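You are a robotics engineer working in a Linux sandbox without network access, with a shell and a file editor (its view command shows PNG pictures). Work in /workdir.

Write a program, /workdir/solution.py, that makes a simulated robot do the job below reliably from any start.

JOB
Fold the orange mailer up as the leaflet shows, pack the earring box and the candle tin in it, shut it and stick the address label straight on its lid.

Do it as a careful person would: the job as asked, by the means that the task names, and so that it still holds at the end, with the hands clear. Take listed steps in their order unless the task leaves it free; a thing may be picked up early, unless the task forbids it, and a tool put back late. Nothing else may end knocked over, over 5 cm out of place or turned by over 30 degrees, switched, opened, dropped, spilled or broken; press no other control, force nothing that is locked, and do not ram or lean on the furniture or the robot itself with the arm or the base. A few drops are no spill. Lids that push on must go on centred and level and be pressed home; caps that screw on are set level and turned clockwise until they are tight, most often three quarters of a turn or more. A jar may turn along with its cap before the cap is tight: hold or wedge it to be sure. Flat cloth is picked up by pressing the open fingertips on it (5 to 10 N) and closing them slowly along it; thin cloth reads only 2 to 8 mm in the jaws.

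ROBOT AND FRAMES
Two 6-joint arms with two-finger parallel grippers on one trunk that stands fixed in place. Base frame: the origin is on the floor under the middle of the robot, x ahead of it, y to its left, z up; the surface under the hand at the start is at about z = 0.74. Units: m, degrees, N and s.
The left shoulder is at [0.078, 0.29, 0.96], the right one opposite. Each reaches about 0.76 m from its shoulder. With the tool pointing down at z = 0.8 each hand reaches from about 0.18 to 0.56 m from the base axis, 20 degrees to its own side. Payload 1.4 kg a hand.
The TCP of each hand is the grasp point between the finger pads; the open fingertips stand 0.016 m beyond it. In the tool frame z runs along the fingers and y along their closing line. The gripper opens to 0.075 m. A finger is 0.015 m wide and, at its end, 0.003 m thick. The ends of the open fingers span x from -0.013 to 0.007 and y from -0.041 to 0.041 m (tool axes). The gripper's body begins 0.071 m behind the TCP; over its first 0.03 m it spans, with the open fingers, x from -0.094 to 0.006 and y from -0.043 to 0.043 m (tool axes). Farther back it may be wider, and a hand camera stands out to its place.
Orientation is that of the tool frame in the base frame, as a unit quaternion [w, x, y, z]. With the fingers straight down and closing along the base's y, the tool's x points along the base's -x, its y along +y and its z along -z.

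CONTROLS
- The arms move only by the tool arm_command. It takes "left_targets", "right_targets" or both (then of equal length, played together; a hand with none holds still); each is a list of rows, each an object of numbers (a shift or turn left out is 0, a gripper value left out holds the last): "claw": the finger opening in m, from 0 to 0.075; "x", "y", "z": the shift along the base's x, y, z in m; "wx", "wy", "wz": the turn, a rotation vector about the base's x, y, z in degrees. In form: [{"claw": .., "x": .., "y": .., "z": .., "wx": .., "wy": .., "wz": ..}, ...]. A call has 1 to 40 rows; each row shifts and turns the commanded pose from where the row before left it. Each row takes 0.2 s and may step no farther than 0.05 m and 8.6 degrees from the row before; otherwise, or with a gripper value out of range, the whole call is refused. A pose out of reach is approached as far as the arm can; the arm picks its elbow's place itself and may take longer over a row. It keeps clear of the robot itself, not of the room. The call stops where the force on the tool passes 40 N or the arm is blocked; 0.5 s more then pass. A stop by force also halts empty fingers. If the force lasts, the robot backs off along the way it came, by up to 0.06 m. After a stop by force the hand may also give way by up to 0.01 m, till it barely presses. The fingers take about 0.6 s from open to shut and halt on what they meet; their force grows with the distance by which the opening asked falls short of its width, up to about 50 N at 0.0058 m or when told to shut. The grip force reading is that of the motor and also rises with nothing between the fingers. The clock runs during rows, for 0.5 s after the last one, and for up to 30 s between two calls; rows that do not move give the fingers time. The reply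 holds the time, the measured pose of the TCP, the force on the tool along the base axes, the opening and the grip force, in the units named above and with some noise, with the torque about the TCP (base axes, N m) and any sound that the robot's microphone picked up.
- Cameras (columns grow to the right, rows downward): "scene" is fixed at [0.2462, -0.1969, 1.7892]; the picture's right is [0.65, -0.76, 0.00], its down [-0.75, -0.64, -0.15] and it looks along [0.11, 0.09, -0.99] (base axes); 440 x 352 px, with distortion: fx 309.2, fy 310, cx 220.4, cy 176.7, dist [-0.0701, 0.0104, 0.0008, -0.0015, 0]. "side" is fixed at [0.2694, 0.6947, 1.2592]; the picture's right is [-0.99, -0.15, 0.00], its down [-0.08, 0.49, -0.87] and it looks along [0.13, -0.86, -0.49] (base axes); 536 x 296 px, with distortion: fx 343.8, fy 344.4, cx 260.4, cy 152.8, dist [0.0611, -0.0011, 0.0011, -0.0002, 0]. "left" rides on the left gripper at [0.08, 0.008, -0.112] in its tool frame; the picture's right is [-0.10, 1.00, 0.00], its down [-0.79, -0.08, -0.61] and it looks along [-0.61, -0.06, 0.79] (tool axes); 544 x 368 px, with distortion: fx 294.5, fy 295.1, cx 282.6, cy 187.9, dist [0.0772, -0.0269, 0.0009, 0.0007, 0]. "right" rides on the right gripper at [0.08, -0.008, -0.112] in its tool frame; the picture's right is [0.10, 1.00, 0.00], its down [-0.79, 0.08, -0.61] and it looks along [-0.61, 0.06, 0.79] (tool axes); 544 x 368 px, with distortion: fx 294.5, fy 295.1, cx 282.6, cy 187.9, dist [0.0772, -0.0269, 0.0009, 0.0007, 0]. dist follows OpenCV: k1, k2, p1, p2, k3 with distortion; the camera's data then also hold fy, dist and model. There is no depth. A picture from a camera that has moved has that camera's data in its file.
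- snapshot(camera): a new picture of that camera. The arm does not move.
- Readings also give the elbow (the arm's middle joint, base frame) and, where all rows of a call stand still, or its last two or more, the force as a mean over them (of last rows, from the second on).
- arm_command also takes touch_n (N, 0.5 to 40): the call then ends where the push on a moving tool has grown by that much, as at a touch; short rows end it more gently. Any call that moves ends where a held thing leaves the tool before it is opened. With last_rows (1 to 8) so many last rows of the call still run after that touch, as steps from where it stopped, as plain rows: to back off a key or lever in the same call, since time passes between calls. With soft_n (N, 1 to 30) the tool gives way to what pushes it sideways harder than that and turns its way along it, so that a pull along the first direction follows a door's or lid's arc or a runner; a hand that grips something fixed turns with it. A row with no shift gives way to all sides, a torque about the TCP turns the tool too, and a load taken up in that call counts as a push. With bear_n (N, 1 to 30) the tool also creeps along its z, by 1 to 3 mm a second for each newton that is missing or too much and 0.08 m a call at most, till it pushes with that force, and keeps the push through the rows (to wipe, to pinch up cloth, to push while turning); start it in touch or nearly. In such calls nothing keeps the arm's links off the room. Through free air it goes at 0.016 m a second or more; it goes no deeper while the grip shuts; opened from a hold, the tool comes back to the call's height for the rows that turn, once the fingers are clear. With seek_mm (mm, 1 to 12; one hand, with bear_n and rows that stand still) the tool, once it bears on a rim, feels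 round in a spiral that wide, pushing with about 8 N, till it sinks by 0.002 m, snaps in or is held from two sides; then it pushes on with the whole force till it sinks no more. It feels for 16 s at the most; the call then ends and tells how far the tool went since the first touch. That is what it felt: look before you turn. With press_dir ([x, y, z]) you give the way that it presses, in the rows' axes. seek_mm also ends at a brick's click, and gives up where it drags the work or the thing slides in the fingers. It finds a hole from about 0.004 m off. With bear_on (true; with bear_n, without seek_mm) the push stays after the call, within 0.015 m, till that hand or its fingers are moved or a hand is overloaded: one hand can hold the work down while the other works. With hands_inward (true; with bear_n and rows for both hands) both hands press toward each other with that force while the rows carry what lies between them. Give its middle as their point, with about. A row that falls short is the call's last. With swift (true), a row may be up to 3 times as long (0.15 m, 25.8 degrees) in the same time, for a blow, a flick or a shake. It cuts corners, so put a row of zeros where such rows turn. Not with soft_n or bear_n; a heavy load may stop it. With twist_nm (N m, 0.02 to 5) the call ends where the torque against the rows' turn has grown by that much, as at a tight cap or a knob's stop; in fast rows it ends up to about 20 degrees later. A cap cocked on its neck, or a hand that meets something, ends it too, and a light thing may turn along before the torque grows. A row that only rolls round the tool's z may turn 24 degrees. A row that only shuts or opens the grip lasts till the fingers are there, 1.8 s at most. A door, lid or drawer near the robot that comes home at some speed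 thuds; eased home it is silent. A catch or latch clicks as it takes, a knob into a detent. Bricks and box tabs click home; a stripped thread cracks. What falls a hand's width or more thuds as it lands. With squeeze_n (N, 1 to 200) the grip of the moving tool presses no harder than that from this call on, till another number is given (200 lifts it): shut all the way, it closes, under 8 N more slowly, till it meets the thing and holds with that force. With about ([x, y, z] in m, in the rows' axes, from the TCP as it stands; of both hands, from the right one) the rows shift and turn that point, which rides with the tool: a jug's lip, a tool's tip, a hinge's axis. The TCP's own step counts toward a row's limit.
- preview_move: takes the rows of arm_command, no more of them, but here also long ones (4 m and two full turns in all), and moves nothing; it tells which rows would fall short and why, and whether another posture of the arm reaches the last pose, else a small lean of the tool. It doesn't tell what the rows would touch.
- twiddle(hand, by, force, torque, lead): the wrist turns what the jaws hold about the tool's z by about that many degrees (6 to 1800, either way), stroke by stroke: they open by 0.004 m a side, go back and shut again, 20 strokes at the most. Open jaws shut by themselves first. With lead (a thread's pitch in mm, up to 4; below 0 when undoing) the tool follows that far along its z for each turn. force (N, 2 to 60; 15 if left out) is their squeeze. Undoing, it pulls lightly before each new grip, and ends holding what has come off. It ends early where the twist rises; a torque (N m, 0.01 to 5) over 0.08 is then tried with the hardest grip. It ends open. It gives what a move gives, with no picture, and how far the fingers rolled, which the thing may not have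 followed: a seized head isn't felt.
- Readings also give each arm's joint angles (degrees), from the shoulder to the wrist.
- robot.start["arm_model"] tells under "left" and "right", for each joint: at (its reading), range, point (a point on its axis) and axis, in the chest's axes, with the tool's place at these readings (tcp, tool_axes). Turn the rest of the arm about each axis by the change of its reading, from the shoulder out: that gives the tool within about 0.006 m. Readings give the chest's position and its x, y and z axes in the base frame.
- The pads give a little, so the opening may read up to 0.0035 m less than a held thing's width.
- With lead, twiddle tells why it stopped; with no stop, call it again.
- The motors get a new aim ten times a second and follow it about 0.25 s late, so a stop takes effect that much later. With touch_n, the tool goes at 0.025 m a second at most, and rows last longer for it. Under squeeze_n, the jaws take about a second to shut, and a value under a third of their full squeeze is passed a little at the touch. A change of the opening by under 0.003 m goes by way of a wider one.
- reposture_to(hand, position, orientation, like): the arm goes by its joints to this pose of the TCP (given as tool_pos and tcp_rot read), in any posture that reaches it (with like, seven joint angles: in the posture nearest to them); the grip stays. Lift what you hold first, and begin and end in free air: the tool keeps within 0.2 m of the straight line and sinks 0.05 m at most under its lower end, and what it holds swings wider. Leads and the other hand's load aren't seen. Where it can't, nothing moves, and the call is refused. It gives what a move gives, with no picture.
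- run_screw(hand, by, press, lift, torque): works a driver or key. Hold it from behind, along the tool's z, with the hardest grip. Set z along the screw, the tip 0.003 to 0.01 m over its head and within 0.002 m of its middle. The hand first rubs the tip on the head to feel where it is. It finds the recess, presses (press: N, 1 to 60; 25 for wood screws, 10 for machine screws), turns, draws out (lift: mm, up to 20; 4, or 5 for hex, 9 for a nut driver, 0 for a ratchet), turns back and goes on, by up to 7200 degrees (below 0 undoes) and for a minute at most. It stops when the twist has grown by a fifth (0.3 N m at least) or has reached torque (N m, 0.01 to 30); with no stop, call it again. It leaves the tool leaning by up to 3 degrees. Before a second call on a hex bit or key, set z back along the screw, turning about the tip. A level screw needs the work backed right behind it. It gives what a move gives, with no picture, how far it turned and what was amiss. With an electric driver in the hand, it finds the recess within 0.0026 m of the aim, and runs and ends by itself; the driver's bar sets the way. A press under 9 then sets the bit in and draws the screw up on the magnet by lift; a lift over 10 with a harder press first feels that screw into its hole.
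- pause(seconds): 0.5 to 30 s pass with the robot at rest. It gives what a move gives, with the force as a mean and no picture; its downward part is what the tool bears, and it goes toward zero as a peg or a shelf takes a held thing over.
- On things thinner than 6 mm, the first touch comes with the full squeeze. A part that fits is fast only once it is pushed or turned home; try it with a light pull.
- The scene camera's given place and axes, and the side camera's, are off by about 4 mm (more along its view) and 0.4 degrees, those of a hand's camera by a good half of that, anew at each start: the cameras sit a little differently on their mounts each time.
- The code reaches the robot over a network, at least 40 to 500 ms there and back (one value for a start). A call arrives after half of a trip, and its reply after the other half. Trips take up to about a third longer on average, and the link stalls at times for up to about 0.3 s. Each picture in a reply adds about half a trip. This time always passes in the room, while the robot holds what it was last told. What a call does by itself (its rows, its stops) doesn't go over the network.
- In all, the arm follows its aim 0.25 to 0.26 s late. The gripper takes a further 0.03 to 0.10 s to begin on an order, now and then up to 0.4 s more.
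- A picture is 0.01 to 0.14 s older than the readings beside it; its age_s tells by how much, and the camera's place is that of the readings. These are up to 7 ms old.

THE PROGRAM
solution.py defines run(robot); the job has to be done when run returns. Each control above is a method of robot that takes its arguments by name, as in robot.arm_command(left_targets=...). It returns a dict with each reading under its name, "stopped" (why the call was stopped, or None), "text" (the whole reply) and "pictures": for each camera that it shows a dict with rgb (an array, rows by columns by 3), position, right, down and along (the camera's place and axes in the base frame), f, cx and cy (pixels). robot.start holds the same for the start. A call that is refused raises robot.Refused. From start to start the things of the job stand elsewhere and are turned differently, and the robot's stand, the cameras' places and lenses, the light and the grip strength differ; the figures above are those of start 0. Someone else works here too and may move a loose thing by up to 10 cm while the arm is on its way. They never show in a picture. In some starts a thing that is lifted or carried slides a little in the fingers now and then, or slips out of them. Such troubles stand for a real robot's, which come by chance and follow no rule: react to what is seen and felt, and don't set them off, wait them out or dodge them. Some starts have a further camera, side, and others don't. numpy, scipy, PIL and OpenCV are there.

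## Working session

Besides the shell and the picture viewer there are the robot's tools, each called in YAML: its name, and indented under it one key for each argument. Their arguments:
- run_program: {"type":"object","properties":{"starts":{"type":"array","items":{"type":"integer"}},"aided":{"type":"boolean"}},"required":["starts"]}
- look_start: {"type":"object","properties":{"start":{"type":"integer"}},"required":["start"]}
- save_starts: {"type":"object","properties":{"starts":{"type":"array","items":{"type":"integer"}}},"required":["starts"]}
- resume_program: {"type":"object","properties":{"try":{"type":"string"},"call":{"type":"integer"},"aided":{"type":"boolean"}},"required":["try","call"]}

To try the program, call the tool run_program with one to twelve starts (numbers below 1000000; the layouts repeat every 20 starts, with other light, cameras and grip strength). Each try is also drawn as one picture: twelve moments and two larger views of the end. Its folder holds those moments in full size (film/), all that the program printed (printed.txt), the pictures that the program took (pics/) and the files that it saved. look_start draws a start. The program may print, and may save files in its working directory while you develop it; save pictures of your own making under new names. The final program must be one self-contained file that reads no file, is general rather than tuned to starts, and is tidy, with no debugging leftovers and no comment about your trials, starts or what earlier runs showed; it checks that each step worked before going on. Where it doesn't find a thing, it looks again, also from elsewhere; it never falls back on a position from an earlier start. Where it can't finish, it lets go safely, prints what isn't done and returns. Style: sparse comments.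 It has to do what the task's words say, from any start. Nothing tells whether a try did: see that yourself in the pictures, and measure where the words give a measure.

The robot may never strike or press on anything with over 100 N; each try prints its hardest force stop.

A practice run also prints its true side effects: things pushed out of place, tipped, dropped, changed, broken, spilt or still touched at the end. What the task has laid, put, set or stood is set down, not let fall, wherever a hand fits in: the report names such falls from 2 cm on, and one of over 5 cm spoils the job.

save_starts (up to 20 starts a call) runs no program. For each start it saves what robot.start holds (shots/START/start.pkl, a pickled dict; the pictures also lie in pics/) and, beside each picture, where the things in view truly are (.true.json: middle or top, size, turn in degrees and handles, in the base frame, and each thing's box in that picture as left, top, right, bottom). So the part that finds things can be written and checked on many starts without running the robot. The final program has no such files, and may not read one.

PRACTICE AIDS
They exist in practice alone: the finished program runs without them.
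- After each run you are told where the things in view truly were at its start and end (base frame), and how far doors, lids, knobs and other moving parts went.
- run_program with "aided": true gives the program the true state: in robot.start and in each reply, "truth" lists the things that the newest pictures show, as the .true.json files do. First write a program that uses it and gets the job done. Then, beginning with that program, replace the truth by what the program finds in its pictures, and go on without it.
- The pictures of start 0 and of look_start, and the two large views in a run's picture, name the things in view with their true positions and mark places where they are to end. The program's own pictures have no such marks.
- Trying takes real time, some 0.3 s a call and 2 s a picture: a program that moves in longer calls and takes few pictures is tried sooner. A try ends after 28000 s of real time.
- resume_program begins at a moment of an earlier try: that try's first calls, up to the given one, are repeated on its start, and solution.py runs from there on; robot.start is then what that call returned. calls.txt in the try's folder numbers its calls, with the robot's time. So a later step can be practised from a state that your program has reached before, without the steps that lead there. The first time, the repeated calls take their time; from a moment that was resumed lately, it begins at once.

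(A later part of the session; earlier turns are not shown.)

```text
truly, parts that move: orange mailer right front ear turns from 90 (shut) to 0 (open) degrees: -0 at the start, -0 to 161.9 on the way, 89.4 at the end; orange mailer front wall turns from 90 (shut) to 0 (open) degrees: 0 at the start, 0 to 105.3 on the way, 88.8 at the end; orange mailer right outer wall turns from 90 (shut) to 0 (open) degrees: -0 at the start, -0.3 to 90.5 on the way, 89.5 at the end; orange mailer right wall top turns from 90 (shut) to 0 (open) degrees: -0 at the start, -0 to 94.4 on the way, 92.7 at the end; orange mailer left inner wall turns from 90 (shut) to 0 (open) degrees: -0 at the start, -0 to 109.3 on the way, 86 at the end; orange mailer left wall top turns from 90 (shut) to 0 (open) degrees: -0 at the start, -0 to 98.3 on the way, 93.2 at the end; orange mailer right inner wall turns from 90 (shut) to 0 (open) degrees: -0 at the start, -0 to 109.3 on the way, 86.6 at the end; orange mailer left front ear turns from 90 (shut) to 0 (open) degrees: -0 at the start, -0 to 162.3 on the way, 89.4 at the end
Done.

start 1055: the program ran to its end; ended at 1115 s after 629 calls; force stops 0; side effects: none; picture: runs/096_start1055/film.png
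truly, at the start (base frame, m): orange mailer middle [0.467, 0.162, 0.741], turned 137.0 degrees; earring box middle [0.267, 0.236, 0.748], turned -10.0 degrees; orange mailer inside top [0.464, 0.159, 0.743], turned 137.0 degrees; candle tin middle [0.346, 0.429, 0.748], turned 27.0 degrees; address label middle [0.414, -0.314, 0.815], turned -91.0 degrees; orange mailer tuck flap middle [0.308, -0.011, 0.741], turned to -0.0 degrees (shut 90.0, open 0.0); orange mailer lid middle [0.359, 0.044, 0.741], turned to -0.0 degrees (shut 90.0, open 0.0); orange mailer right lid wing middle [0.29, 0.107, 0.741], turned to 0.0 degrees (shut 90.0, open 0.0); orange mailer left lid wing middle [0.427, -0.019, 0.741], turned to 0.0 degrees (shut 90.0, open 0.0); orange mailer right inner wall middle [0.337, 0.281, 0.741], turned to -0.0 degrees (shut 90.0, open 0.0); orange mailer right wall top middle [0.36, 0.26, 0.741], turned to -0.0 degrees (shut 90.0, open 0.0); orange mailer right outer wall middle [0.384, 0.238, 0.741], turned to -0.0 degrees (shut 90.0, open 0.0); orange mailer back wall middle [0.412, 0.102, 0.741], turned to -0.0 degrees (shut 90.0, open 0.0); orange mailer right back ear middle [0.338, 0.173, 0.741], turned to 0.0 degrees (shut 90.0, open 0.0); orange mailer right front ear middle [0.445, 0.289, 0.741], turned to -0.0 degrees (shut 90.0, open 0.0); orange mailer left back ear middle [0.488, 0.034, 0.741], turned to 0.0 degrees (shut 90.0, open 0.0)
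truly, at the end (base frame, m): orange mailer middle [0.398, 0.019, 0.741], turned -71.0 degrees; earring box middle [0.406, -0.008, 0.751], turned -161.0 degrees; orange mailer inside top [0.402, 0.02, 0.743], turned -71.0 degrees; candle tin middle [0.386, 0.048, 0.751], turned 17.0 degrees; address label middle [0.406, 0.007, 0.799], turned -71.0 degrees; orange mailer left wall top middle [0.372, 0.094, 0.799], turned to 92.6 degrees (shut 90.0, open 0.0); orange mailer left front ear middle [0.343, 0.084, 0.77], turned to 89.4 degrees (shut 90.0, open 0.0); orange mailer left outer wall middle [0.371, 0.097, 0.771], turned to 89.5 degrees (shut 90.0, open 0.0); orange mailer left inner wall middle [0.373, 0.091, 0.771], turned to 86.7 degrees (shut 90.0, open 0.0); orange mailer left lid wing middle [0.376, 0.083, 0.776], turned to 100.0 degrees (shut 90.0, open 0.0); orange mailer left back ear middle [0.398, 0.104, 0.769], turned to 89.5 degrees (shut 90.0, open 0.0); orange mailer right front ear middle [0.397, -0.067, 0.77], turned to 89.4 degrees (shut 90.0, open 0.0); orange mailer front wall middle [0.349, 0.001, 0.77], turned to 88.3 degrees (shut 90.0, open 0.0); orange mailer tuck flap middle [0.352, 0.002, 0.769], turned to 88.2 degrees (shut 90.0, open 0.0); orange mailer right wall top middle [0.425, -0.057, 0.799], turned to 91.6 degrees (shut 90.0, open 0.0); orange mailer lid middle [0.398, 0.019, 0.797], turned to 91.3 degrees (shut 90.0, open 0.0)
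truly, parts that move: orange mailer tuck flap turns from 90 (shut) to 0 (open) degrees: -0 at the start, -0.1 to 115.8 on the way, 88.2 at the end; orange mailer lid turns from 90 (shut) to 0 (open) degrees: -0 at the start, -8.9 to 94.5 on the way, 91.3 at the end; orange mailer right lid wing turns from 90 (shut) to 0 (open) degrees: 0 at the start, 0 to 172 on the way, 103.2 at the end; orange mailer left lid wing turns from 90 (shut) to 0 (open) degrees: 0 at the start, 0 to 167.6 on the way, 100 at the end; orange mailer right inner wall turns from 90 (shut) to 0 (open) degrees: -0 at the start, -0 to 123.9 on the way, 87.6 at the end; orange mailer right wall top turns from 90 (shut) to 0 (open) degrees: -0 at the start, -0 to 94.3 on the way, 91.6 at the end; orange mailer right outer wall turns from 90 (shut) to 0 (open) degrees: -0 at the start, -0 to 90.5 on the way, 89.5 at the end; orange mailer back wall turns from 90 (shut) to 0 (open) degrees: -0 at the start, -0 to 138.3 on the way, 91.3 at the end
Done.

start 1056: the program ran to its end; ended at 1313 s after 665 calls; force stops 0; side effects: none; picture: runs/096_start1056/film.png
truly, at the start (base frame, m): orange mailer middle [0.362, 0.062, 0.741], turned 117.0 degrees; earring box middle [0.428, 0.333, 0.748], turned -140.0 degrees; orange mailer inside top [0.358, 0.06, 0.743], turned 117.0 degrees; candle tin middle [0.496, 0.241, 0.748], turned -52.0 degrees; address label middle [0.298, -0.234, 0.815], turned -129.0 degrees; orange mailer right front ear middle [0.386, 0.189, 0.741], turned to -0.0 degrees (shut 90.0, open 0.0); orange mailer right inner wall middle [0.282, 0.219, 0.741], turned to -0.0 degrees (shut 90.0, open 0.0); orange mailer right wall top middle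 [0.297, 0.191, 0.741], turned to -0.0 degrees (shut 90.0, open 0.0); orange mailer right outer wall middle [0.311, 0.162, 0.741], turned to -0.0 degrees (shut 90.0, open 0.0); orange mailer left lid wing middle [0.261, -0.093, 0.741], turned to 0.0 degrees (shut 90.0, open 0.0); orange mailer left back ear middle [0.337, -0.065, 0.741], turned to 0.0 degrees (shut 90.0, open 0.0); orange mailer lid middle [0.219, -0.01, 0.741], turned to -0.0 degrees (shut 90.0, open 0.0); orange mailer back wall middle [0.29, 0.026, 0.741], turned to -0.0 degrees (shut 90.0, open 0.0); orange mailer tuck flap middle [0.152, -0.044, 0.741], turned to -0.0 degrees (shut 90.0, open 0.0); orange mailer front wall middle [0.433, 0.098, 0.741], turned to 0.0 degrees (shut 90.0, open 0.0); orange mailer right back ear middle [0.245, 0.118, 0.741], turned to 0.0 degrees (shut 90.0, open 0.0)
truly, at the end (base frame, m): orange mailer middle [0.415, 0.02, 0.741], turned -70.0 degrees; earring box middle [0.419, -0.007, 0.751], turned -161.0 degrees; orange mailer inside top [0.418, 0.021, 0.743], turned -70.0 degrees; candle tin middle [0.397, 0.045, 0.751], turned -32.0 degrees; address label middle [0.428, 0.012, 0.799], turned -69.0 degrees; label feeder middle [0.334, -0.262, 0.777], turned -129.0 degrees; orange mailer left wall top middle [0.386, 0.095, 0.799], turned to 92.5 degrees (shut 90.0, open 0.0); orange mailer left front ear middle [0.359, 0.085, 0.77], turned to 89.4 degrees (shut 90.0, open 0.0); orange mailer left outer wall middle [0.385, 0.098, 0.771], turned to 89.5 degrees (shut 90.0, open 0.0); orange mailer left inner wall middle [0.388, 0.092, 0.771], turned to 86.8 degrees (shut 90.0, open 0.0); orange mailer left lid wing middle [0.391, 0.086, 0.776], turned to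 94.2 degrees (shut 90.0, open 0.0); orange mailer left back ear middle [0.413, 0.105, 0.769], turned to 89.5 degrees (shut 90.0, open 0.0); orange mailer right front ear middle [0.415, -0.065, 0.77], turned to 89.4 degrees (shut 90.0, open 0.0); orange mailer front wall middle [0.366, 0.002, 0.77], turned to 88.7 degrees (shut 90.0, open 0.0); orange mailer tuck flap middle [0.369, 0.003, 0.769], turned to 88.2 degrees (shut 90.0, open 0.0); orange mailer lid middle [0.415, 0.02, 0.797], turned to 91.3 degrees (shut 90.0, open 0.0)
truly, parts that move: orange mailer right front ear turns from 90 (shut) to 0 (open) degrees: -0 at the start, -0 to 160.9 on the way, 89.4 at the end; orange mailer right inner wall turns from 90 (shut) to 0 (open) degrees: -0 at the start, -0 to 109.2 on the way, 87.3 at the end; orange mailer right wall top turns from 90 (shut) to 0 (open) degrees: -0 at the start, -0.1 to 93.1 on the way, 92 at the end; orange mailer right outer wall turns from 90 (shut) to 0 (open) degrees: -0 at the start, -0.6 to 90.4 on the way, 89.5 at the end; orange mailer left lid wing turns from 90 (shut) to 0 (open) degrees: 0 at the start, -0.8 to 158.5 on the way, 94.2 at the end; orange mailer left back ear turns from 90 (shut) to 0 (open) degrees: 0 at the start, -0.5 to 151.5 on the way, 89.5 at the end; orange mailer lid turns from 90 (shut) to 0 (open) degrees: -0 at the start, -8.6 to 95.3 on the way, 91.3 at the end; orange mailer back wall turns from 90 (shut) to 0 (open) degrees: -0 at the start, -0 to 138.9 on the way, 91.3 at the end
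Done.

start 1057: the program ran to its end; ended at 1442 s after 656 calls; force stops 0; side effects: none; picture: runs/096_start1057/film.png
truly, at the start (base frame, m): orange mailer middle [0.376, -0.01, 0.741], turned -97.0 degrees; earring box middle [0.351, 0.301, 0.748], turned -130.0 degrees; orange mailer inside top [0.38, -0.011, 0.743], turned -97.0 degrees; candle tin middle [0.451, 0.268, 0.748], turned -139.0 degrees; address label middle [0.388, -0.325, 0.815], turned -88.0 degrees; orange mailer left inner wall middle [0.398, 0.165, 0.741], turned to -0.0 degrees (shut 90.0, open 0.0); orange mailer left wall top middle [0.394, 0.134, 0.741], turned to -0.0 degrees (shut 90.0, open 0.0); orange mailer left outer wall middle [0.39, 0.102, 0.741], turned to -0.0 degrees (shut 90.0, open 0.0); orange mailer left front ear middle [0.31, 0.101, 0.741], turned to -0.0 degrees (shut 90.0, open 0.0); orange mailer right front ear middle [0.285, -0.102, 0.741], turned to -0.0 degrees (shut 90.0, open 0.0); orange mailer left back ear middle [0.467, 0.082, 0.741], turned to 0.0 degrees (shut 90.0, open 0.0); orange mailer front wall middle [0.296, 0.0, 0.741], turned to 0.0 degrees (shut 90.0, open 0.0); orange mailer right outer wall middle [0.362, -0.122, 0.741], turned to -0.0 degrees (shut 90.0, open 0.0); orange mailer right wall top middle [0.358, -0.154, 0.741], turned to -0.0 degrees (shut 90.0, open 0.0); orange mailer right inner wall middle [0.354, -0.185, 0.741], turned to -0.0 degrees (shut 90.0, open 0.0); orange mailer back wall middle [0.456, -0.02, 0.741], turned to -0.0 degrees (shut 90.0, open 0.0)
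truly, at the end (base frame, m): orange mailer middle [0.397, 0.022, 0.741], turned -60.0 degrees; earring box middle [0.408, -0.006, 0.751], turned -150.0 degrees; orange mailer inside top [0.4, 0.024, 0.743], turned -60.0 degrees; candle tin middle [0.375, 0.044, 0.751], turned -101.0 degrees; address label middle [0.405, 0.015, 0.799], turned -60.0 degrees; orange mailer left wall top middle [0.357, 0.091, 0.799], turned to 92.6 degrees (shut 90.0, open 0.0); orange mailer left front ear middle [0.331, 0.076, 0.77], turned to 89.4 degrees (shut 90.0, open 0.0); orange mailer left outer wall middle [0.355, 0.094, 0.771], turned to 89.5 degrees (shut 90.0, open 0.0); orange mailer left inner wall middle [0.359, 0.088, 0.771], turned to 86.7 degrees (shut 90.0, open 0.0); orange mailer left lid wing middle [0.364, 0.08, 0.777], turned to 102.9 degrees (shut 90.0, open 0.0); orange mailer left back ear middle [0.381, 0.105, 0.769], turned to 89.5 degrees (shut 90.0, open 0.0); label feeder middle [0.433, -0.323, 0.777], turned -88.0 degrees; orange mailer lid middle [0.397, 0.022, 0.797], turned to 91.3 degrees (shut 90.0, open 0.0); orange mailer front wall middle [0.351, -0.004, 0.77], turned to 88.7 degrees (shut 90.0, open 0.0); orange mailer tuck flap middle [0.354, -0.003, 0.769], turned to 88.2 degrees (shut 90.0, open 0.0); orange mailer right front ear middle [0.411, -0.063, 0.77], turned to 89.4 degrees (shut 90.0, open 0.0)
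truly, parts that move: orange mailer left inner wall turns from 90 (shut) to 0 (open) degrees: -0 at the start, -0 to 109.4 on the way, 86.7 at the end; orange mailer left wall top turns from 90 (shut) to 0 (open) degrees: -0 at the start, -0 to 98.1 on the way, 92.6 at the end; orange mailer left outer wall turns from 90 (shut) to 0 (open) degrees: -0 at the start, -0.3 to 90.5 on the way, 89.5 at the end; orange mailer left front ear turns from 90 (shut) to 0 (open) degrees: -0 at the start, -0 to 163 on the way, 89.4 at the end; orange mailer right front ear turns from 90 (shut) to 0 (open) degrees: -0 at the start, -0 to 161.7 on the way, 89.4 at the end; orange mailer left back ear turns from 90 (shut) to 0 (open) degrees: 0 at the start, -1 to 153.6 on the way, 89.5 at the end; orange mailer front wall turns from 90 (shut) to 0 (open) degrees: 0 at the start, 0 to 105.1 on the way, 88.7 at the end; orange mailer right outer wall turns from 90 (shut) to 0 (open) degrees: -0 at the start, -0.3 to 90.5 on the way, 89.5 at the end
Done.

start 1058: the program ran to its end; ended at 1250 s after 689 calls; force stops 0; side effects: none; picture: runs/096_start1058/film.png
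truly, at the start (base frame, m): orange mailer middle [0.509, 0.044, 0.741], turned -155.0 degrees; earring box middle [0.462, 0.196, 0.748], turned -129.0 degrees; orange mailer inside top [0.51, 0.04, 0.743], turned -155.0 degrees; candle tin middle [0.495, 0.286, 0.748], turned -175.0 degrees; address label middle [0.524, -0.39, 0.815], turned -97.0 degrees; orange mailer right inner wall middle [0.35, -0.032, 0.741], turned to -0.0 degrees (shut 90.0, open 0.0); gravestone middle [0.459, 0.57, 0.766], turned -90.0 degrees; chimney middle [0.459, 0.505, 0.76], turned -90.0 degrees; orange mailer right wall top middle [0.378, -0.019, 0.741], turned to -0.0 degrees (shut 90.0, open 0.0); orange mailer right back ear middle [0.45, -0.072, 0.741], turned to 0.0 degrees (shut 90.0, open 0.0); chimney middle [0.459, 0.455, 0.76], turned -90.0 degrees; orange mailer right outer wall middle [0.407, -0.005, 0.741], turned to -0.0 degrees (shut 90.0, open 0.0); dead tree middle [0.517, 0.56, 0.778], turned -90.0 degrees; roof bat middle [0.517, 0.475, 0.775], turned -90.0 degrees; orange mailer right lid wing middle [0.493, -0.141, 0.741], turned to 0.0 degrees (shut 90.0, open 0.0); post holder middle [0.517, 0.515, 0.747], turned -90.0 degrees
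truly, at the end (base frame, m): orange mailer middle [0.445, 0.045, 0.741], turned -79.0 degrees; earring box middle [0.448, 0.016, 0.751], turned 12.0 degrees; orange mailer inside top [0.449, 0.046, 0.743], turned -79.0 degrees; candle tin middle [0.434, 0.074, 0.751], turned -162.0 degrees; address label middle [0.448, 0.037, 0.799], turned -78.0 degrees; orange mailer left front ear middle [0.4, 0.118, 0.77], turned to 89.4 degrees (shut 90.0, open 0.0); orange mailer left wall top middle [0.429, 0.124, 0.799], turned to 92.7 degrees (shut 90.0, open 0.0); orange mailer left outer wall middle [0.428, 0.127, 0.771], turned to 89.5 degrees (shut 90.0, open 0.0); orange mailer left inner wall middle [0.429, 0.12, 0.771], turned to 86.6 degrees (shut 90.0, open 0.0); orange mailer left lid wing middle [0.432, 0.113, 0.776], turned to 100.0 degrees (shut 90.0, open 0.0); orange mailer front wall middle [0.394, 0.035, 0.77], turned to 88.8 degrees (shut 90.0, open 0.0); orange mailer tuck flap middle [0.397, 0.036, 0.769], turned to 88.2 degrees (shut 90.0, open 0.0); orange mailer left back ear middle [0.456, 0.13, 0.769], turned to 89.5 degrees (shut 90.0, open 0.0); orange mailer lid middle [0.445, 0.046, 0.797], turned to 91.3 degrees (shut 90.0, open 0.0); orange mailer right front ear middle [0.432, -0.039, 0.77], turned to 89.4 degrees (shut 90.0, open 0.0); orange mailer right wall top middle [0.461, -0.033, 0.799], turned to 92.9 degrees (shut 90.0, open 0.0)
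truly, parts that move: orange mailer right inner wall turns from 90 (shut) to 0 (open) degrees: -0 at the start, -0 to 109 on the way, 86.4 at the end; orange mailer right wall top turns from 90 (shut) to 0 (open) degrees: -0 at the start, -0 to 95 on the way, 92.9 at the end; orange mailer right back ear turns from 90 (shut) to 0 (open) degrees: 0 at the start, -0.7 to 151.1 on the way, 89.5 at the end; orange mailer right outer wall turns from 90 (shut) to 0 (open) degrees: -0 at the start, -0.3 to 90.3 on the way, 89.5 at the end; orange mailer right lid wing turns from 90 (shut) to 0 (open) degrees: 0 at the start, 0 to 172 on the way, 103.1 at the end; orange mailer right front ear turns from 90 (shut) to 0 (open) degrees: -0 at the start, -0 to 162.9 on the way, 89.4 at the end; orange mailer back wall turns from 90 (shut) to 0 (open) degrees: -0 at the start, -0 to 138.2 on the way, 91.3 at the end; orange mailer lid turns from 90 (shut) to 0 (open) degrees: -0 at the start, -9.9 to 93 on the way, 91.3 at the end
Done.

start 1059: the program ran to its end; ended at 1137 s after 649 calls; force stops 0; side effects: none; picture: runs/096_start1059/film.png
truly, at the start (base frame, m): orange mailer middle [0.467, 0.064, 0.741], turned 93.0 degrees; earring box middle [0.345, 0.287, 0.748], turned -114.0 degrees; orange mailer inside top [0.463, 0.064, 0.743], turned 93.0 degrees; candle tin middle [0.44, 0.401, 0.748], turned -119.0 degrees; address label middle [0.467, -0.214, 0.815], turned -97.0 degrees; orange mailer left lid wing middle [0.312, -0.037, 0.741], turned to 0.0 degrees (shut 90.0, open 0.0); orange mailer tuck flap middle [0.233, 0.053, 0.741], turned to -0.0 degrees (shut 90.0, open 0.0); orange mailer lid middle [0.308, 0.056, 0.741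], turned to -0.0 degrees (shut 90.0, open 0.0); orange mailer left back ear middle [0.393, -0.042, 0.741], turned to 0.0 degrees (shut 90.0, open 0.0); orange mailer back wall middle [0.387, 0.06, 0.741], turned to -0.0 degrees (shut 90.0, open 0.0); orange mailer right lid wing middle [0.303, 0.149, 0.741], turned to 0.0 degrees (shut 90.0, open 0.0); orange mailer right back ear middle [0.383, 0.163, 0.741], turned to 0.0 degrees (shut 90.0, open 0.0); orange mailer right inner wall middle [0.459, 0.24, 0.741], turned to -0.0 degrees (shut 90.0, open 0.0); orange mailer right wall top middle [0.46, 0.209, 0.741], turned to -0.0 degrees (shut 90.0, open 0.0); orange mailer left outer wall middle [0.473, -0.048, 0.741], turned to -0.0 degrees (shut 90.0, open 0.0); orange mailer right outer wall middle [0.462, 0.177, 0.741], turned to -0.0 degrees (shut 90.0, open 0.0)
truly, at the end (base frame, m): orange mailer middle [0.4, 0.019, 0.741], turned -68.0 degrees; earring box middle [0.403, -0.008, 0.751], turned -158.0 degrees; orange mailer inside top [0.404, 0.021, 0.743], turned -68.0 degrees; candle tin middle [0.383, 0.046, 0.751], turned -111.0 degrees; address label middle [0.408, 0.006, 0.799], turned -68.0 degrees; orange mailer left wall top middle [0.371, 0.094, 0.799], turned to 93.0 degrees (shut 90.0, open 0.0); orange mailer left front ear middle [0.343, 0.083, 0.77], turned to 89.4 degrees (shut 90.0, open 0.0); orange mailer left outer wall middle [0.37, 0.097, 0.771], turned to 89.5 degrees (shut 90.0, open 0.0); orange mailer left inner wall middle [0.372, 0.09, 0.771], turned to 86.3 degrees (shut 90.0, open 0.0); orange mailer left lid wing middle [0.376, 0.084, 0.776], turned to 98.8 degrees (shut 90.0, open 0.0); orange mailer left back ear middle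 [0.397, 0.104, 0.769], turned to 89.5 degrees (shut 90.0, open 0.0); orange mailer right front ear middle [0.402, -0.066, 0.77], turned to 89.4 degrees (shut 90.0, open 0.0); orange mailer front wall middle [0.352, 0.0, 0.77], turned to 88.3 degrees (shut 90.0, open 0.0); orange mailer tuck flap middle [0.355, 0.001, 0.769], turned to 88.2 degrees (shut 90.0, open 0.0); orange mailer lid middle [0.401, 0.02, 0.797], turned to 91.3 degrees (shut 90.0, open 0.0); orange mailer right wall top middle [0.43, -0.055, 0.799], turned to 93.5 degrees (shut 90.0, open 0.0)
truly, parts that move: orange mailer left lid wing turns from 90 (shut) to 0 (open) degrees: 0 at the start, -1 to 165.1 on the way, 98.8 at the end; orange mailer tuck flap turns from 90 (shut) to 0 (open) degrees: -0 at the start, -0.1 to 115.8 on the way, 88.2 at the end; orange mailer lid turns from 90 (shut) to 0 (open) degrees: -0 at the start, -10.3 to 94.9 on the way, 91.3 at the end; orange mailer left back ear turns from 90 (shut) to 0 (open) degrees: 0 at the start, -6.7 to 153 on the way, 89.5 at the end; orange mailer back wall turns from 90 (shut) to 0 (open) degrees: -0 at the start, -0 to 139.3 on the way, 91.3 at the end; orange mailer right lid wing turns from 90 (shut) to 0 (open) degrees: 0 at the start, 0 to 172 on the way, 103.1 at the end; orange mailer right back ear turns from 90 (shut) to 0 (open) degrees: 0 at the start, -0.1 to 151.4 on the way, 89.5 at the end; orange mailer right inner wall turns from 90 (shut) to 0 (open) degrees: -0 at the start, -1.1 to 109 on the way, 85.8 at the end
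Done.
```

```bash
cd /workdir; sed -n 1382,1720p solution.py
```

```text
# ---------------------------------------------------------------- making room for a step

AMPLE, ENOUGH = 30, 14
POSES = np.array(list(product(range(300, 541, 20), range(-220, 221, 20), range(-40, 41, 10))), float)
DETOURS = np.array(list(product(range(-120, 121, 15), range(-120, 121, 15), [0])), float)
PINS = [(x, y, 3) for x, y in [(0, 235), (0, 150), (0, 60)] + symmetric([(60, -85), (170, 0), (85, 0), (60, 80), (85, 165)])]
PITCHES = (10, 22, 34, 41, 47)
WALL_TOP = Way((77.5, -8, 60), tilt(0, 10, 40), 2)
WORKPLACE = np.array([(400, 0, 150), (400, 110, 110), (400, -110, 110), (520, 70, 75), (520, -70, 75)])
SLIM = np.r_[np.tile([0, 4, 8, 8, 8, 8, 8, 14, 14, 14, 14], 2), [9] * 12, [3] * 8, 16, 4, 4, 2, [-3] * 8]


class Planner(Hands):
    """Rehearses a step without moving, finds where the mailer has to stand for it, and takes it there."""

    def rehearse(self, s, *stages, state=None):
        """The moments of these stages in the mailer's frame (waypoints, edges, panels), and the state they leave."""
        kept = self.state, self.s, self.grips
        self.state, self.s, self.grips, moments = posed(state or self.state, (0, 0, 0)), s, {}, []
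        for stage in stages:
            self.tape, ways = [{'card': shape(self.state)}], {}
            stage()
            for entry in self.tape:
                if 'card' in entry:
                    panels = stack(panel_boxes(entry['card']))
                    moments.append(({}, rim_of(entry['card'])[0][::5], panels))
                else:
                    ways = {**ways, **entry}
                    moments.append((ways, None, panels))
        outcome, self.tape = posed(self.state, pose_of(kept[0])), None
        self.state, self.s, self.grips = kept
        return moments, outcome

    def margins(self, moment, R, t):
        """How far the moment stays from each limit with the mailer in this place."""
        ways, rim, panels = moment
        if not ways:
            points = rim @ R.T + t
            yield min(self.room.gaps(points).min(), points[:, 0].min() - 140, t[0] - self.room.front - 20)
        postures = []
        for hand, way in ways.items():
            arm = self.arms[hand]
            q, room = arm.inverse(R @ way.p + t, R @ way.R, False)
            yield 2 * room
            pushed = q + arm.give(q, R @ way.force) if way.force.any() else q
            if pushed is not q:
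                yield 2 * min((pushed - LIMITS[:, 0]).min(), (LIMITS[:, 1] - pushed).min())
            if way.force[2] < -2:
                yield 2 * ((R @ way.tip + t)[0] - self.room.front)
            centres, radii = arm.body(q, way.claw)
            links = centres[-LINKS:], radii[-LINKS:]
            yield min(self.room.gaps(centres, radii).min(), gap((centres, radii), TRUNK_BOXES),
                      (links[0][:, 2] - links[1]).min()) + 6
            yield gap(((links[0] - t) @ R, links[1]), panels) + 16
            yield folded(pushed, arm.sg)
            # the robot guards itself by its commanded postures
            postures.append([spheres(joints, arm.sg, way.claw) for joints in (q, pushed)[:1 + (pushed is not q)]])
            yield min(gap(body, TRUNK_BOXES) for body in postures[-1]) - 4
        for pair in product(*postures) if len(ways) == 2 else ():
            yield apart(*[(centres, radii - SLIM) for centres, radii in pair]) + 5

    def leeway(self, moments, pose, floor=-np.inf):
        """The least margin of all moments; the search ends once it is down to the floor."""
        R, t, least = *place(pose), AMPLE
        for k, moment in enumerate(moments):
            for margin in self.margins(moment, R, t):
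                least = min(least, margin)
                if least <= floor:
                    moments.insert(0, moments.pop(k))
                    return least
        return least

    def best_pose(self, moments, yaw):
        here, poses = pose_of(self.state), POSES + [0, 0, yaw]
        costs = (0.015 * norm(poses[:, :2] - here[:2]) + 0.03 * np.abs(wrap(poses[:, 2] - here[2]))
                 + 0.05 * norm(POSES[:, :2] - (400, 20)) + 0.12 * np.abs(POSES[:, 2]))
        best = -60, here
        for k in np.argsort(costs):
            if AMPLE - costs[k] > best[0]:
                score = self.leeway(moments, poses[k], best[0] + costs[k]) - costs[k]
                best = (score, poses[k]) if score > best[0] + 1e-6 else best
        return best

    def arrange(self, stages, plans):
        """Picks one of the plans (side, usual yaw) and clears the way for the stages."""
        tapes = [self.rehearse(s, *stages)[0] for s, _ in plans]
        choice, target = None, None
        for stroke in range(7):
            here = pose_of(self.state)
            now = [self.leeway(moments, here) for moments in tapes]
            if max(now) >= ENOUGH or stroke == 6 or max(now) > 2 and self.state['lid'] > 40:
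                break
            if choice is None:
                found = [self.best_pose(moments, yaw) for moments, (_, yaw) in zip(tapes, plans)]
                choice = np.argmax([score for score, _ in found])
                target = found[choice][1]
            nearly = stroke and max(now) > 3 and offset(self.state, posed(self.state, target)) < 16
            if nearly or max(now) >= 0.7 * self.leeway(tapes[choice], target) - 1 - stroke:
                break
            path = self.glide(target)
            self.make_room([(tapes[choice], target)] + [(self.rehearse(1, self.expect)[0], pose) for pose in path])
            if not self.shove(path):
                break
        if max(now) < -4:
            raise Trouble('the mailer cannot be brought within reach')
        self.make_room([(tapes[np.argmax(now)], here)])
        self.s = plans[np.argmax(now)][0]

    def glide(self, target):
        """A smooth chain of poses to the target that keeps the mailer off the things around it."""
        here, rim = pose_of(self.state), rim_of(shape(posed(self.state, (0, 0, 0))))[0][::7]
        change = np.r_[target[:2] - here[:2], wrap(target[2] - here[2])]
        count = int(max(norm(change[:2]) / 25, abs(change[2]) / 8)) + 1
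        costs, paths = np.zeros(1), here[None, None]
        for k in range(1, count + 1):
            poses = here + change * k / count + (DETOURS if k < count else np.zeros((1, 3)))
            points = rim @ rz(poses[0, 2]).T + poses[:, None] * [1, 1, 0]
            gaps = np.min([self.room.gaps(points.reshape(-1, 3)).reshape(len(poses), -1).min(1),
                           points[..., 0].min(1) - 130, poses[:, 0] - self.room.front - 30], 0)
            total = costs[:, None] + norm(paths[:, -1, None, :2] - poses[:, :2]) ** 2 + 30 * np.maximum(25 - gaps, 0) ** 2
            costs, paths = total.min(0), np.concatenate([paths[total.argmin(0)], poses[:, None]], 1)
        return paths[0]

    # ------------------------------------------------ moving the mailer

    def front_ways(self, end, pitch):
        """The hold on the front wall near one of its ends, and the open hand over it, clear of side wall and tuck flap."""
        z, slant = 32 if self.packed else 19, np.tan(np.radians(pitch))
        hold = Way((end * min(44, 64 - (66 - z) * slant), -52, z), tilt(90 * end, pitch), 0, speed=60)
        overhung = self.state['flap'] > 30
        return hold, Way((hold.tip[0] + 25 * end * slant, -52, 80), rx(14 * overhung) @ hold.R, 46 - 12 * overhung, speed=60)

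    def take_front(self, end=-1, pitch=24):
        """The other hand pinches the front wall. Returns its waypoint."""
        (hold, over), hand = self.front_ways(end, pitch), self.roles()[1]
        slope = np.tan(np.radians(90 - self.state['front'])) * (self.state['front'] < 80)
        self.go(other=over.by(y=-36 * slope))
        self.confirm()
        self.do(other=[over.but(tip=hold.tip + (0, -33 * slope, 14), speed=80),
                       over.but(tip=hold.tip + (0, -30 * slope, 0))], settle=True)
        self.grips[hand] = pose_of(self.state)
        if self.state['flap'] > 30:
            self.do(other=[hold.but(claw=28)], hold=1)
        self.do(other=[hold], hold=3)
        self.pinched(hand, 'front wall')
        self.expect(front=89)
        return hold, over

    def leave_front(self, hold, over):
        over = over.but(claw=over.claw - 8)
        self.do(other=[hold, hold.by(y=-5, claw=over.claw)], hold=2)
        self.do(other=[over.but(tip=hold.tip + (0, -6, 14)), over.by(y=-8, z=5, speed=120)])
        self.grips = {}
        self.expect(front=88 if max(self.state['top+'], self.state['top-']) > 60 else 68)

    def take_flat(self, right, left):
        """Both hands press a closed fingertip on the blank or on the side walls."""
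        self.go(right.by(z=50), left.by(z=50))
        self.confirm()
        self.do([right.by(z=12)], [left.by(z=12)])
        self.confirm()
        self.do(*[[pin.but(speed=30), pin.but(force=(0, 0, -5), speed=40)] for pin in (right, left)])

    def handles(self, pose):
        """The ways to get hold of the mailer: side, merit and the stage that does it."""
        if self.state['lid'] > 15 and self.locked:
            tops = [WALL_TOP.but(R=lean(az, 32, y)) for az in (-40, 0, 40) for y in (-30, -5)]
            return [(1, 0, partial(self.take_flat, right, left.mirrored())) for right in tops for left in tops]
        if not self.state['on_back']:
            return [(s, 0, partial(self.take_front, end, pitch)) for s in (1, -1) for end in (-1, 1) for pitch in (8, 24, 36)]

        def pin(hand, spot):
            reach = (place(pose)[0] @ spot + place(pose)[1] - SHOULDER * [1, SIDE[hand], 1])[:2]
            return Way(spot, tilt(heading(reach) - 90 - pose[2], np.clip(0.17 * (norm(reach) - 360), 10, 40)), 2)

        pins = [spot for spot in PINS if self.state['back'] < 12 or spot[1] > 140]
        return [(1, min(norm(np.subtract(a, b)), 260) / 20, partial(self.take_flat, pin('right', a), pin('left', b)))
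                for a in pins for b in pins if norm(np.subtract(a, b)) > (160 if len(pins) > 5 else 100)]

    def shove(self, path):
        """Moves the mailer as far along the path as one hold allows. Returns whether there was a hold."""
        best = 1, -np.inf, None
        for s, merit, take in self.handles(path[len(path) // 2]):
            moments = self.rehearse(s, take)[0]
            holding = [m for m in moments if m[0]][-1:]
            least, count = self.leeway([m for m in moments if m[0]], path[0], 2), 1
            floor = min(least - 1, 16) if len(holding[0][0]) > 1 else 2
            while least > 2 and count < len(path) and (margin := self.leeway(holding, path[count], 2)) > floor:
                least, count = min(least, margin), count + 1
            if (count, merit + least) > best[:2] and count > 1:
                best = count, merit + least, (s, take, holding[0][0])
        if not best[2]:
            return False
        self.s, take, ways = best[2]
        if len(ways) < 2:
            self.park(self.roles()[0])
        hold, path = take(), path[:best[0]]
        paths = {hand: [way.moved(*place(pose)).but(speed=70) for pose in path] for hand, way in ways.items()}
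        for hand, row in paths.items():
            for a, b in zip(row, row[1:]):
                b.force = ways[hand].force - 0.5 * ways[hand].force[2] * (b.tip - a.tip) / max(norm(b.tip - a.tip), 5)
        self.play_ways({hand: row[1:] for hand, row in paths.items()})
        self.state = posed(self.state, path[-1])
        if hold:
            self.grips = {self.roles()[1]: path[-1]}
            self.leave_front(*hold)
        else:
            self.play_ways({hand: [row[-1].but(speed=40), row[-1].by(z=50, speed=150)] for hand, row in paths.items()})
        self.inspect()
        return True

    # ------------------------------------------------ moving the goods

    def swept(self, uses):
        """Places (x, y, radius) that the card and the hands pass low over the table."""
        places = []
        for moments, pose in uses:
            R, t = place(pose)
            for ways, rim, _ in moments:
                bodies = [self.arms[h].body(self.arms[h].inverse(R @ w.p + t, R @ w.R, False)[0], w.claw)
                          for h, w in ways.items()]
                for centres, radii in bodies or [(rim @ R.T + t, np.zeros(len(rim)))]:
                    places.append(np.c_[centres[:, :2], radii][centres[:, 2] - radii < 35])
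        return np.vstack(places)

    def make_room(self, uses):
        """Sets aside those goods that lie where the mailer or the hands will pass."""
        places = np.vstack([self.swept(uses), WORKPLACE[:len(WORKPLACE) * (self.state['back'] < 5)]])
        for name in GOODS:
            if name in self.things and (norm(places[:, :2] - self.things[name][:2]) - places[:, 2]).min() < 48:
                self.set_aside(name, places)

    def ease(self, hand, way, name):
        """The margin of a grip on one of the goods and of the approach to it."""
        arm, clear, least = self.arms[hand], self.clearance(name), AMPLE
        for w in (way, way.by(z=38), way.back(80)):
            q, room = arm.inverse(w.p, w.R, False)
            least = min(least, 2 * room, clear(arm.body(q, w.claw)) + 6 if room > 1 else -99)
        return least

    def grips_on(self, name, pitches, lengthwise=False):
        """The grips on one of the goods, the easiest first: margin, hand, waypoint and the width between the fingers."""
        x, y, yaw = self.things[name]
        across = [(yaw - 90, 40), (yaw + 90, 40)] + [(yaw, 56), (yaw + 180, 56)] * lengthwise
        options = []
        for hand, pitch, (az, width) in product(HANDS, pitches, product(range(-180, 180, 15), [47]) if name == TIN else across):
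            way = Way((x, y, 5), tilt(az, pitch), min(width + 25, 75))
            twist = abs(wrap(az + 90 - heading(way.tip - SHOULDER * [1, SIDE[hand], 1])))
            effort = 0.04 * twist + 0.1 * abs(pitch - 20) + 6 * (hand == 'right') + 4 * (width > 50)
            options.append((self.ease(hand, way, name) - effort, hand, way, width))
        return sorted(options, key=lambda option: -option[0])

    def pick(self, name, hand, way, width):
        """Takes hold of one of the goods, after a last look from just above it."""
        arm, known = self.arms[hand], self.things[name]
        self.fly({hand: way.back(80)})
        self.wait(0.5)
        found = find(self.view(hand), name, norm(GRID[..., :2] - known[:2]) < 25)
        spin = wrap(2 * (found[0][2] - known[2])) / 2 if found and name == BOX else 0
        if found and found[1] > 0.8 and norm(found[0][:2] - known[:2]) < 20 and abs(spin) < 15:
            way = way.but(tip=(*found[0][:2], way.tip[2]), R=rz(spin) @ way.R)
        elif norm(self.missed[:2] - known[:2]) > 9:
            # where a new search has found it again, the search is trusted
            self.missed = known
            raise Moved(f'the {name} is not where it was')
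        way = way.by(*5 * way.R[:2, 2])
        self.play_ways({hand: [way.back(28, speed=120)]}, settle=True)
        self.play_ways({hand: [way.back(8, speed=50), way.but(speed=20)]}, firm=True)
        self.play_ways({hand: [way.but(claw=0)]}, hold=5, squeeze_n=20, firm=True)
        if abs(arm.opening + 1 - width) > 5:
            raise Trouble(f'the {name} is not between the fingers')
        arm.load = dict(ahead=8, radius=30, width=arm.opening)
        del self.things[name]
        self.play_ways({hand: [way.by(z=38, claw=0, speed=100)]})

    def put(self, name, hand, way):
        """Sets down what the hand carries at this waypoint."""
        arm = self.arms[hand]
        self.play_ways({hand: [way.by(z=20, claw=0, speed=120)]}, settle=True)
        if arm.dropped():
            raise Trouble(f'the {name} has slipped out')
        self.play_ways({hand: [way.but(claw=0, force=(0, 0, -2), speed=30)]}, firm=True)
        way, arm.load = way.but(claw=arm.opening + 9), None
        self.play_ways({hand: [way]}, hold=3)
        self.play_ways({hand: [way.by(z=25, speed=80), way.back(40, speed=120).by(z=55)]}, squeeze_n=200)

    def spot_for(self, name, hand, way, width, places):
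        """A waypoint at which the hand can leave one of the goods clear of these places and easy to take again."""
        taken = np.vstack([places, WORKPLACE, self.swept([(self.rehearse(1, self.expect)[0], pose_of(self.state))])]
                          + [(*self.things[n][:2], 45) for n in GOODS if n != name and n in self.things])
        cells = GRID[::6, ::6][cv2.erode(self.room.bare.astype(np.uint8), disc(15))[::6, ::6] > 0]
        cells = cells[(cells[:, 0] > self.room.front + 45) & (norm(cells[:, :2] - SHOULDER[:2] * [1, SIDE[hand]]) < 620)]
        gaps = (norm(cells[:, None, :2] - taken[:, :2]) - taken[:, 2]).min(1)
        cells, gaps = cells[gaps >= 52], gaps[gaps >= 52]
        for wanted, cell in product((27, 12), cells[np.argsort(norm(cells - [430, 400, 0]) - 6 * np.minimum(gaps, 85))]):
            az = heading(cell - SHOULDER * [1, SIDE[hand], 1]) - 90
            lengthwise = 45 * (width > 50)
            there = way.but(tip=cell + [0, 0, 5], R=rz(az + lengthwise - heading(way.R[:, 1]) + 180) @ way.R)
            if min(self.ease(hand, w, name) for w in (there, there.but(R=tilt(az - lengthwise, 25)))) > wanted:
                return there, np.r_[cell[:2], az - lengthwise + 90]
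        return None

    def set_aside(self, name, places):
        for _ in range(4):
            try:
                for margin, hand, way, width in self.grips_on(name, PITCHES, True)[:8]:
                    if margin > -15 and (spot := self.spot_for(name, hand, way, width, places)):
                        break
                else:
                    return
                self.pick(name, hand, way, width)
                self.fly({hand: spot[0].by(z=38, claw=0)}, 12)
                self.put(name, hand, spot[0])
                self.things[name] = spot[1]
                return
            except Trouble as trouble:
                self.recover(trouble)
                self.seek(name)
        raise Trouble(f'the {name} could not be set aside')

    def fetch(self, name, wanted):
        """Brings one of the goods nearer if it is hard to take, and first moves the mailer where that bars the way."""
        def margin(pose):
            kept, self.state = self.state, posed(self.state, pose)
            best, self.state = self.grips_on(name, PITCHES, True)[0][0], kept
            return min(best, 15) - 0.03 * norm(pose - here)

        for _ in range(3):
            here = pose_of(self.state)
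            if self.grips_on(name, (25,))[0][0] >= wanted:
                return
            if margin(here) > -10:
                break
            target = max([np.array([400, y, here[2]]) for y in (0, -70, 70, -140, 140)], key=margin)
            if margin(target) < margin(here) + 5 or not self.shove(self.glide(target)):
                break
        self.set_aside(name, np.zeros((0, 3)))
```

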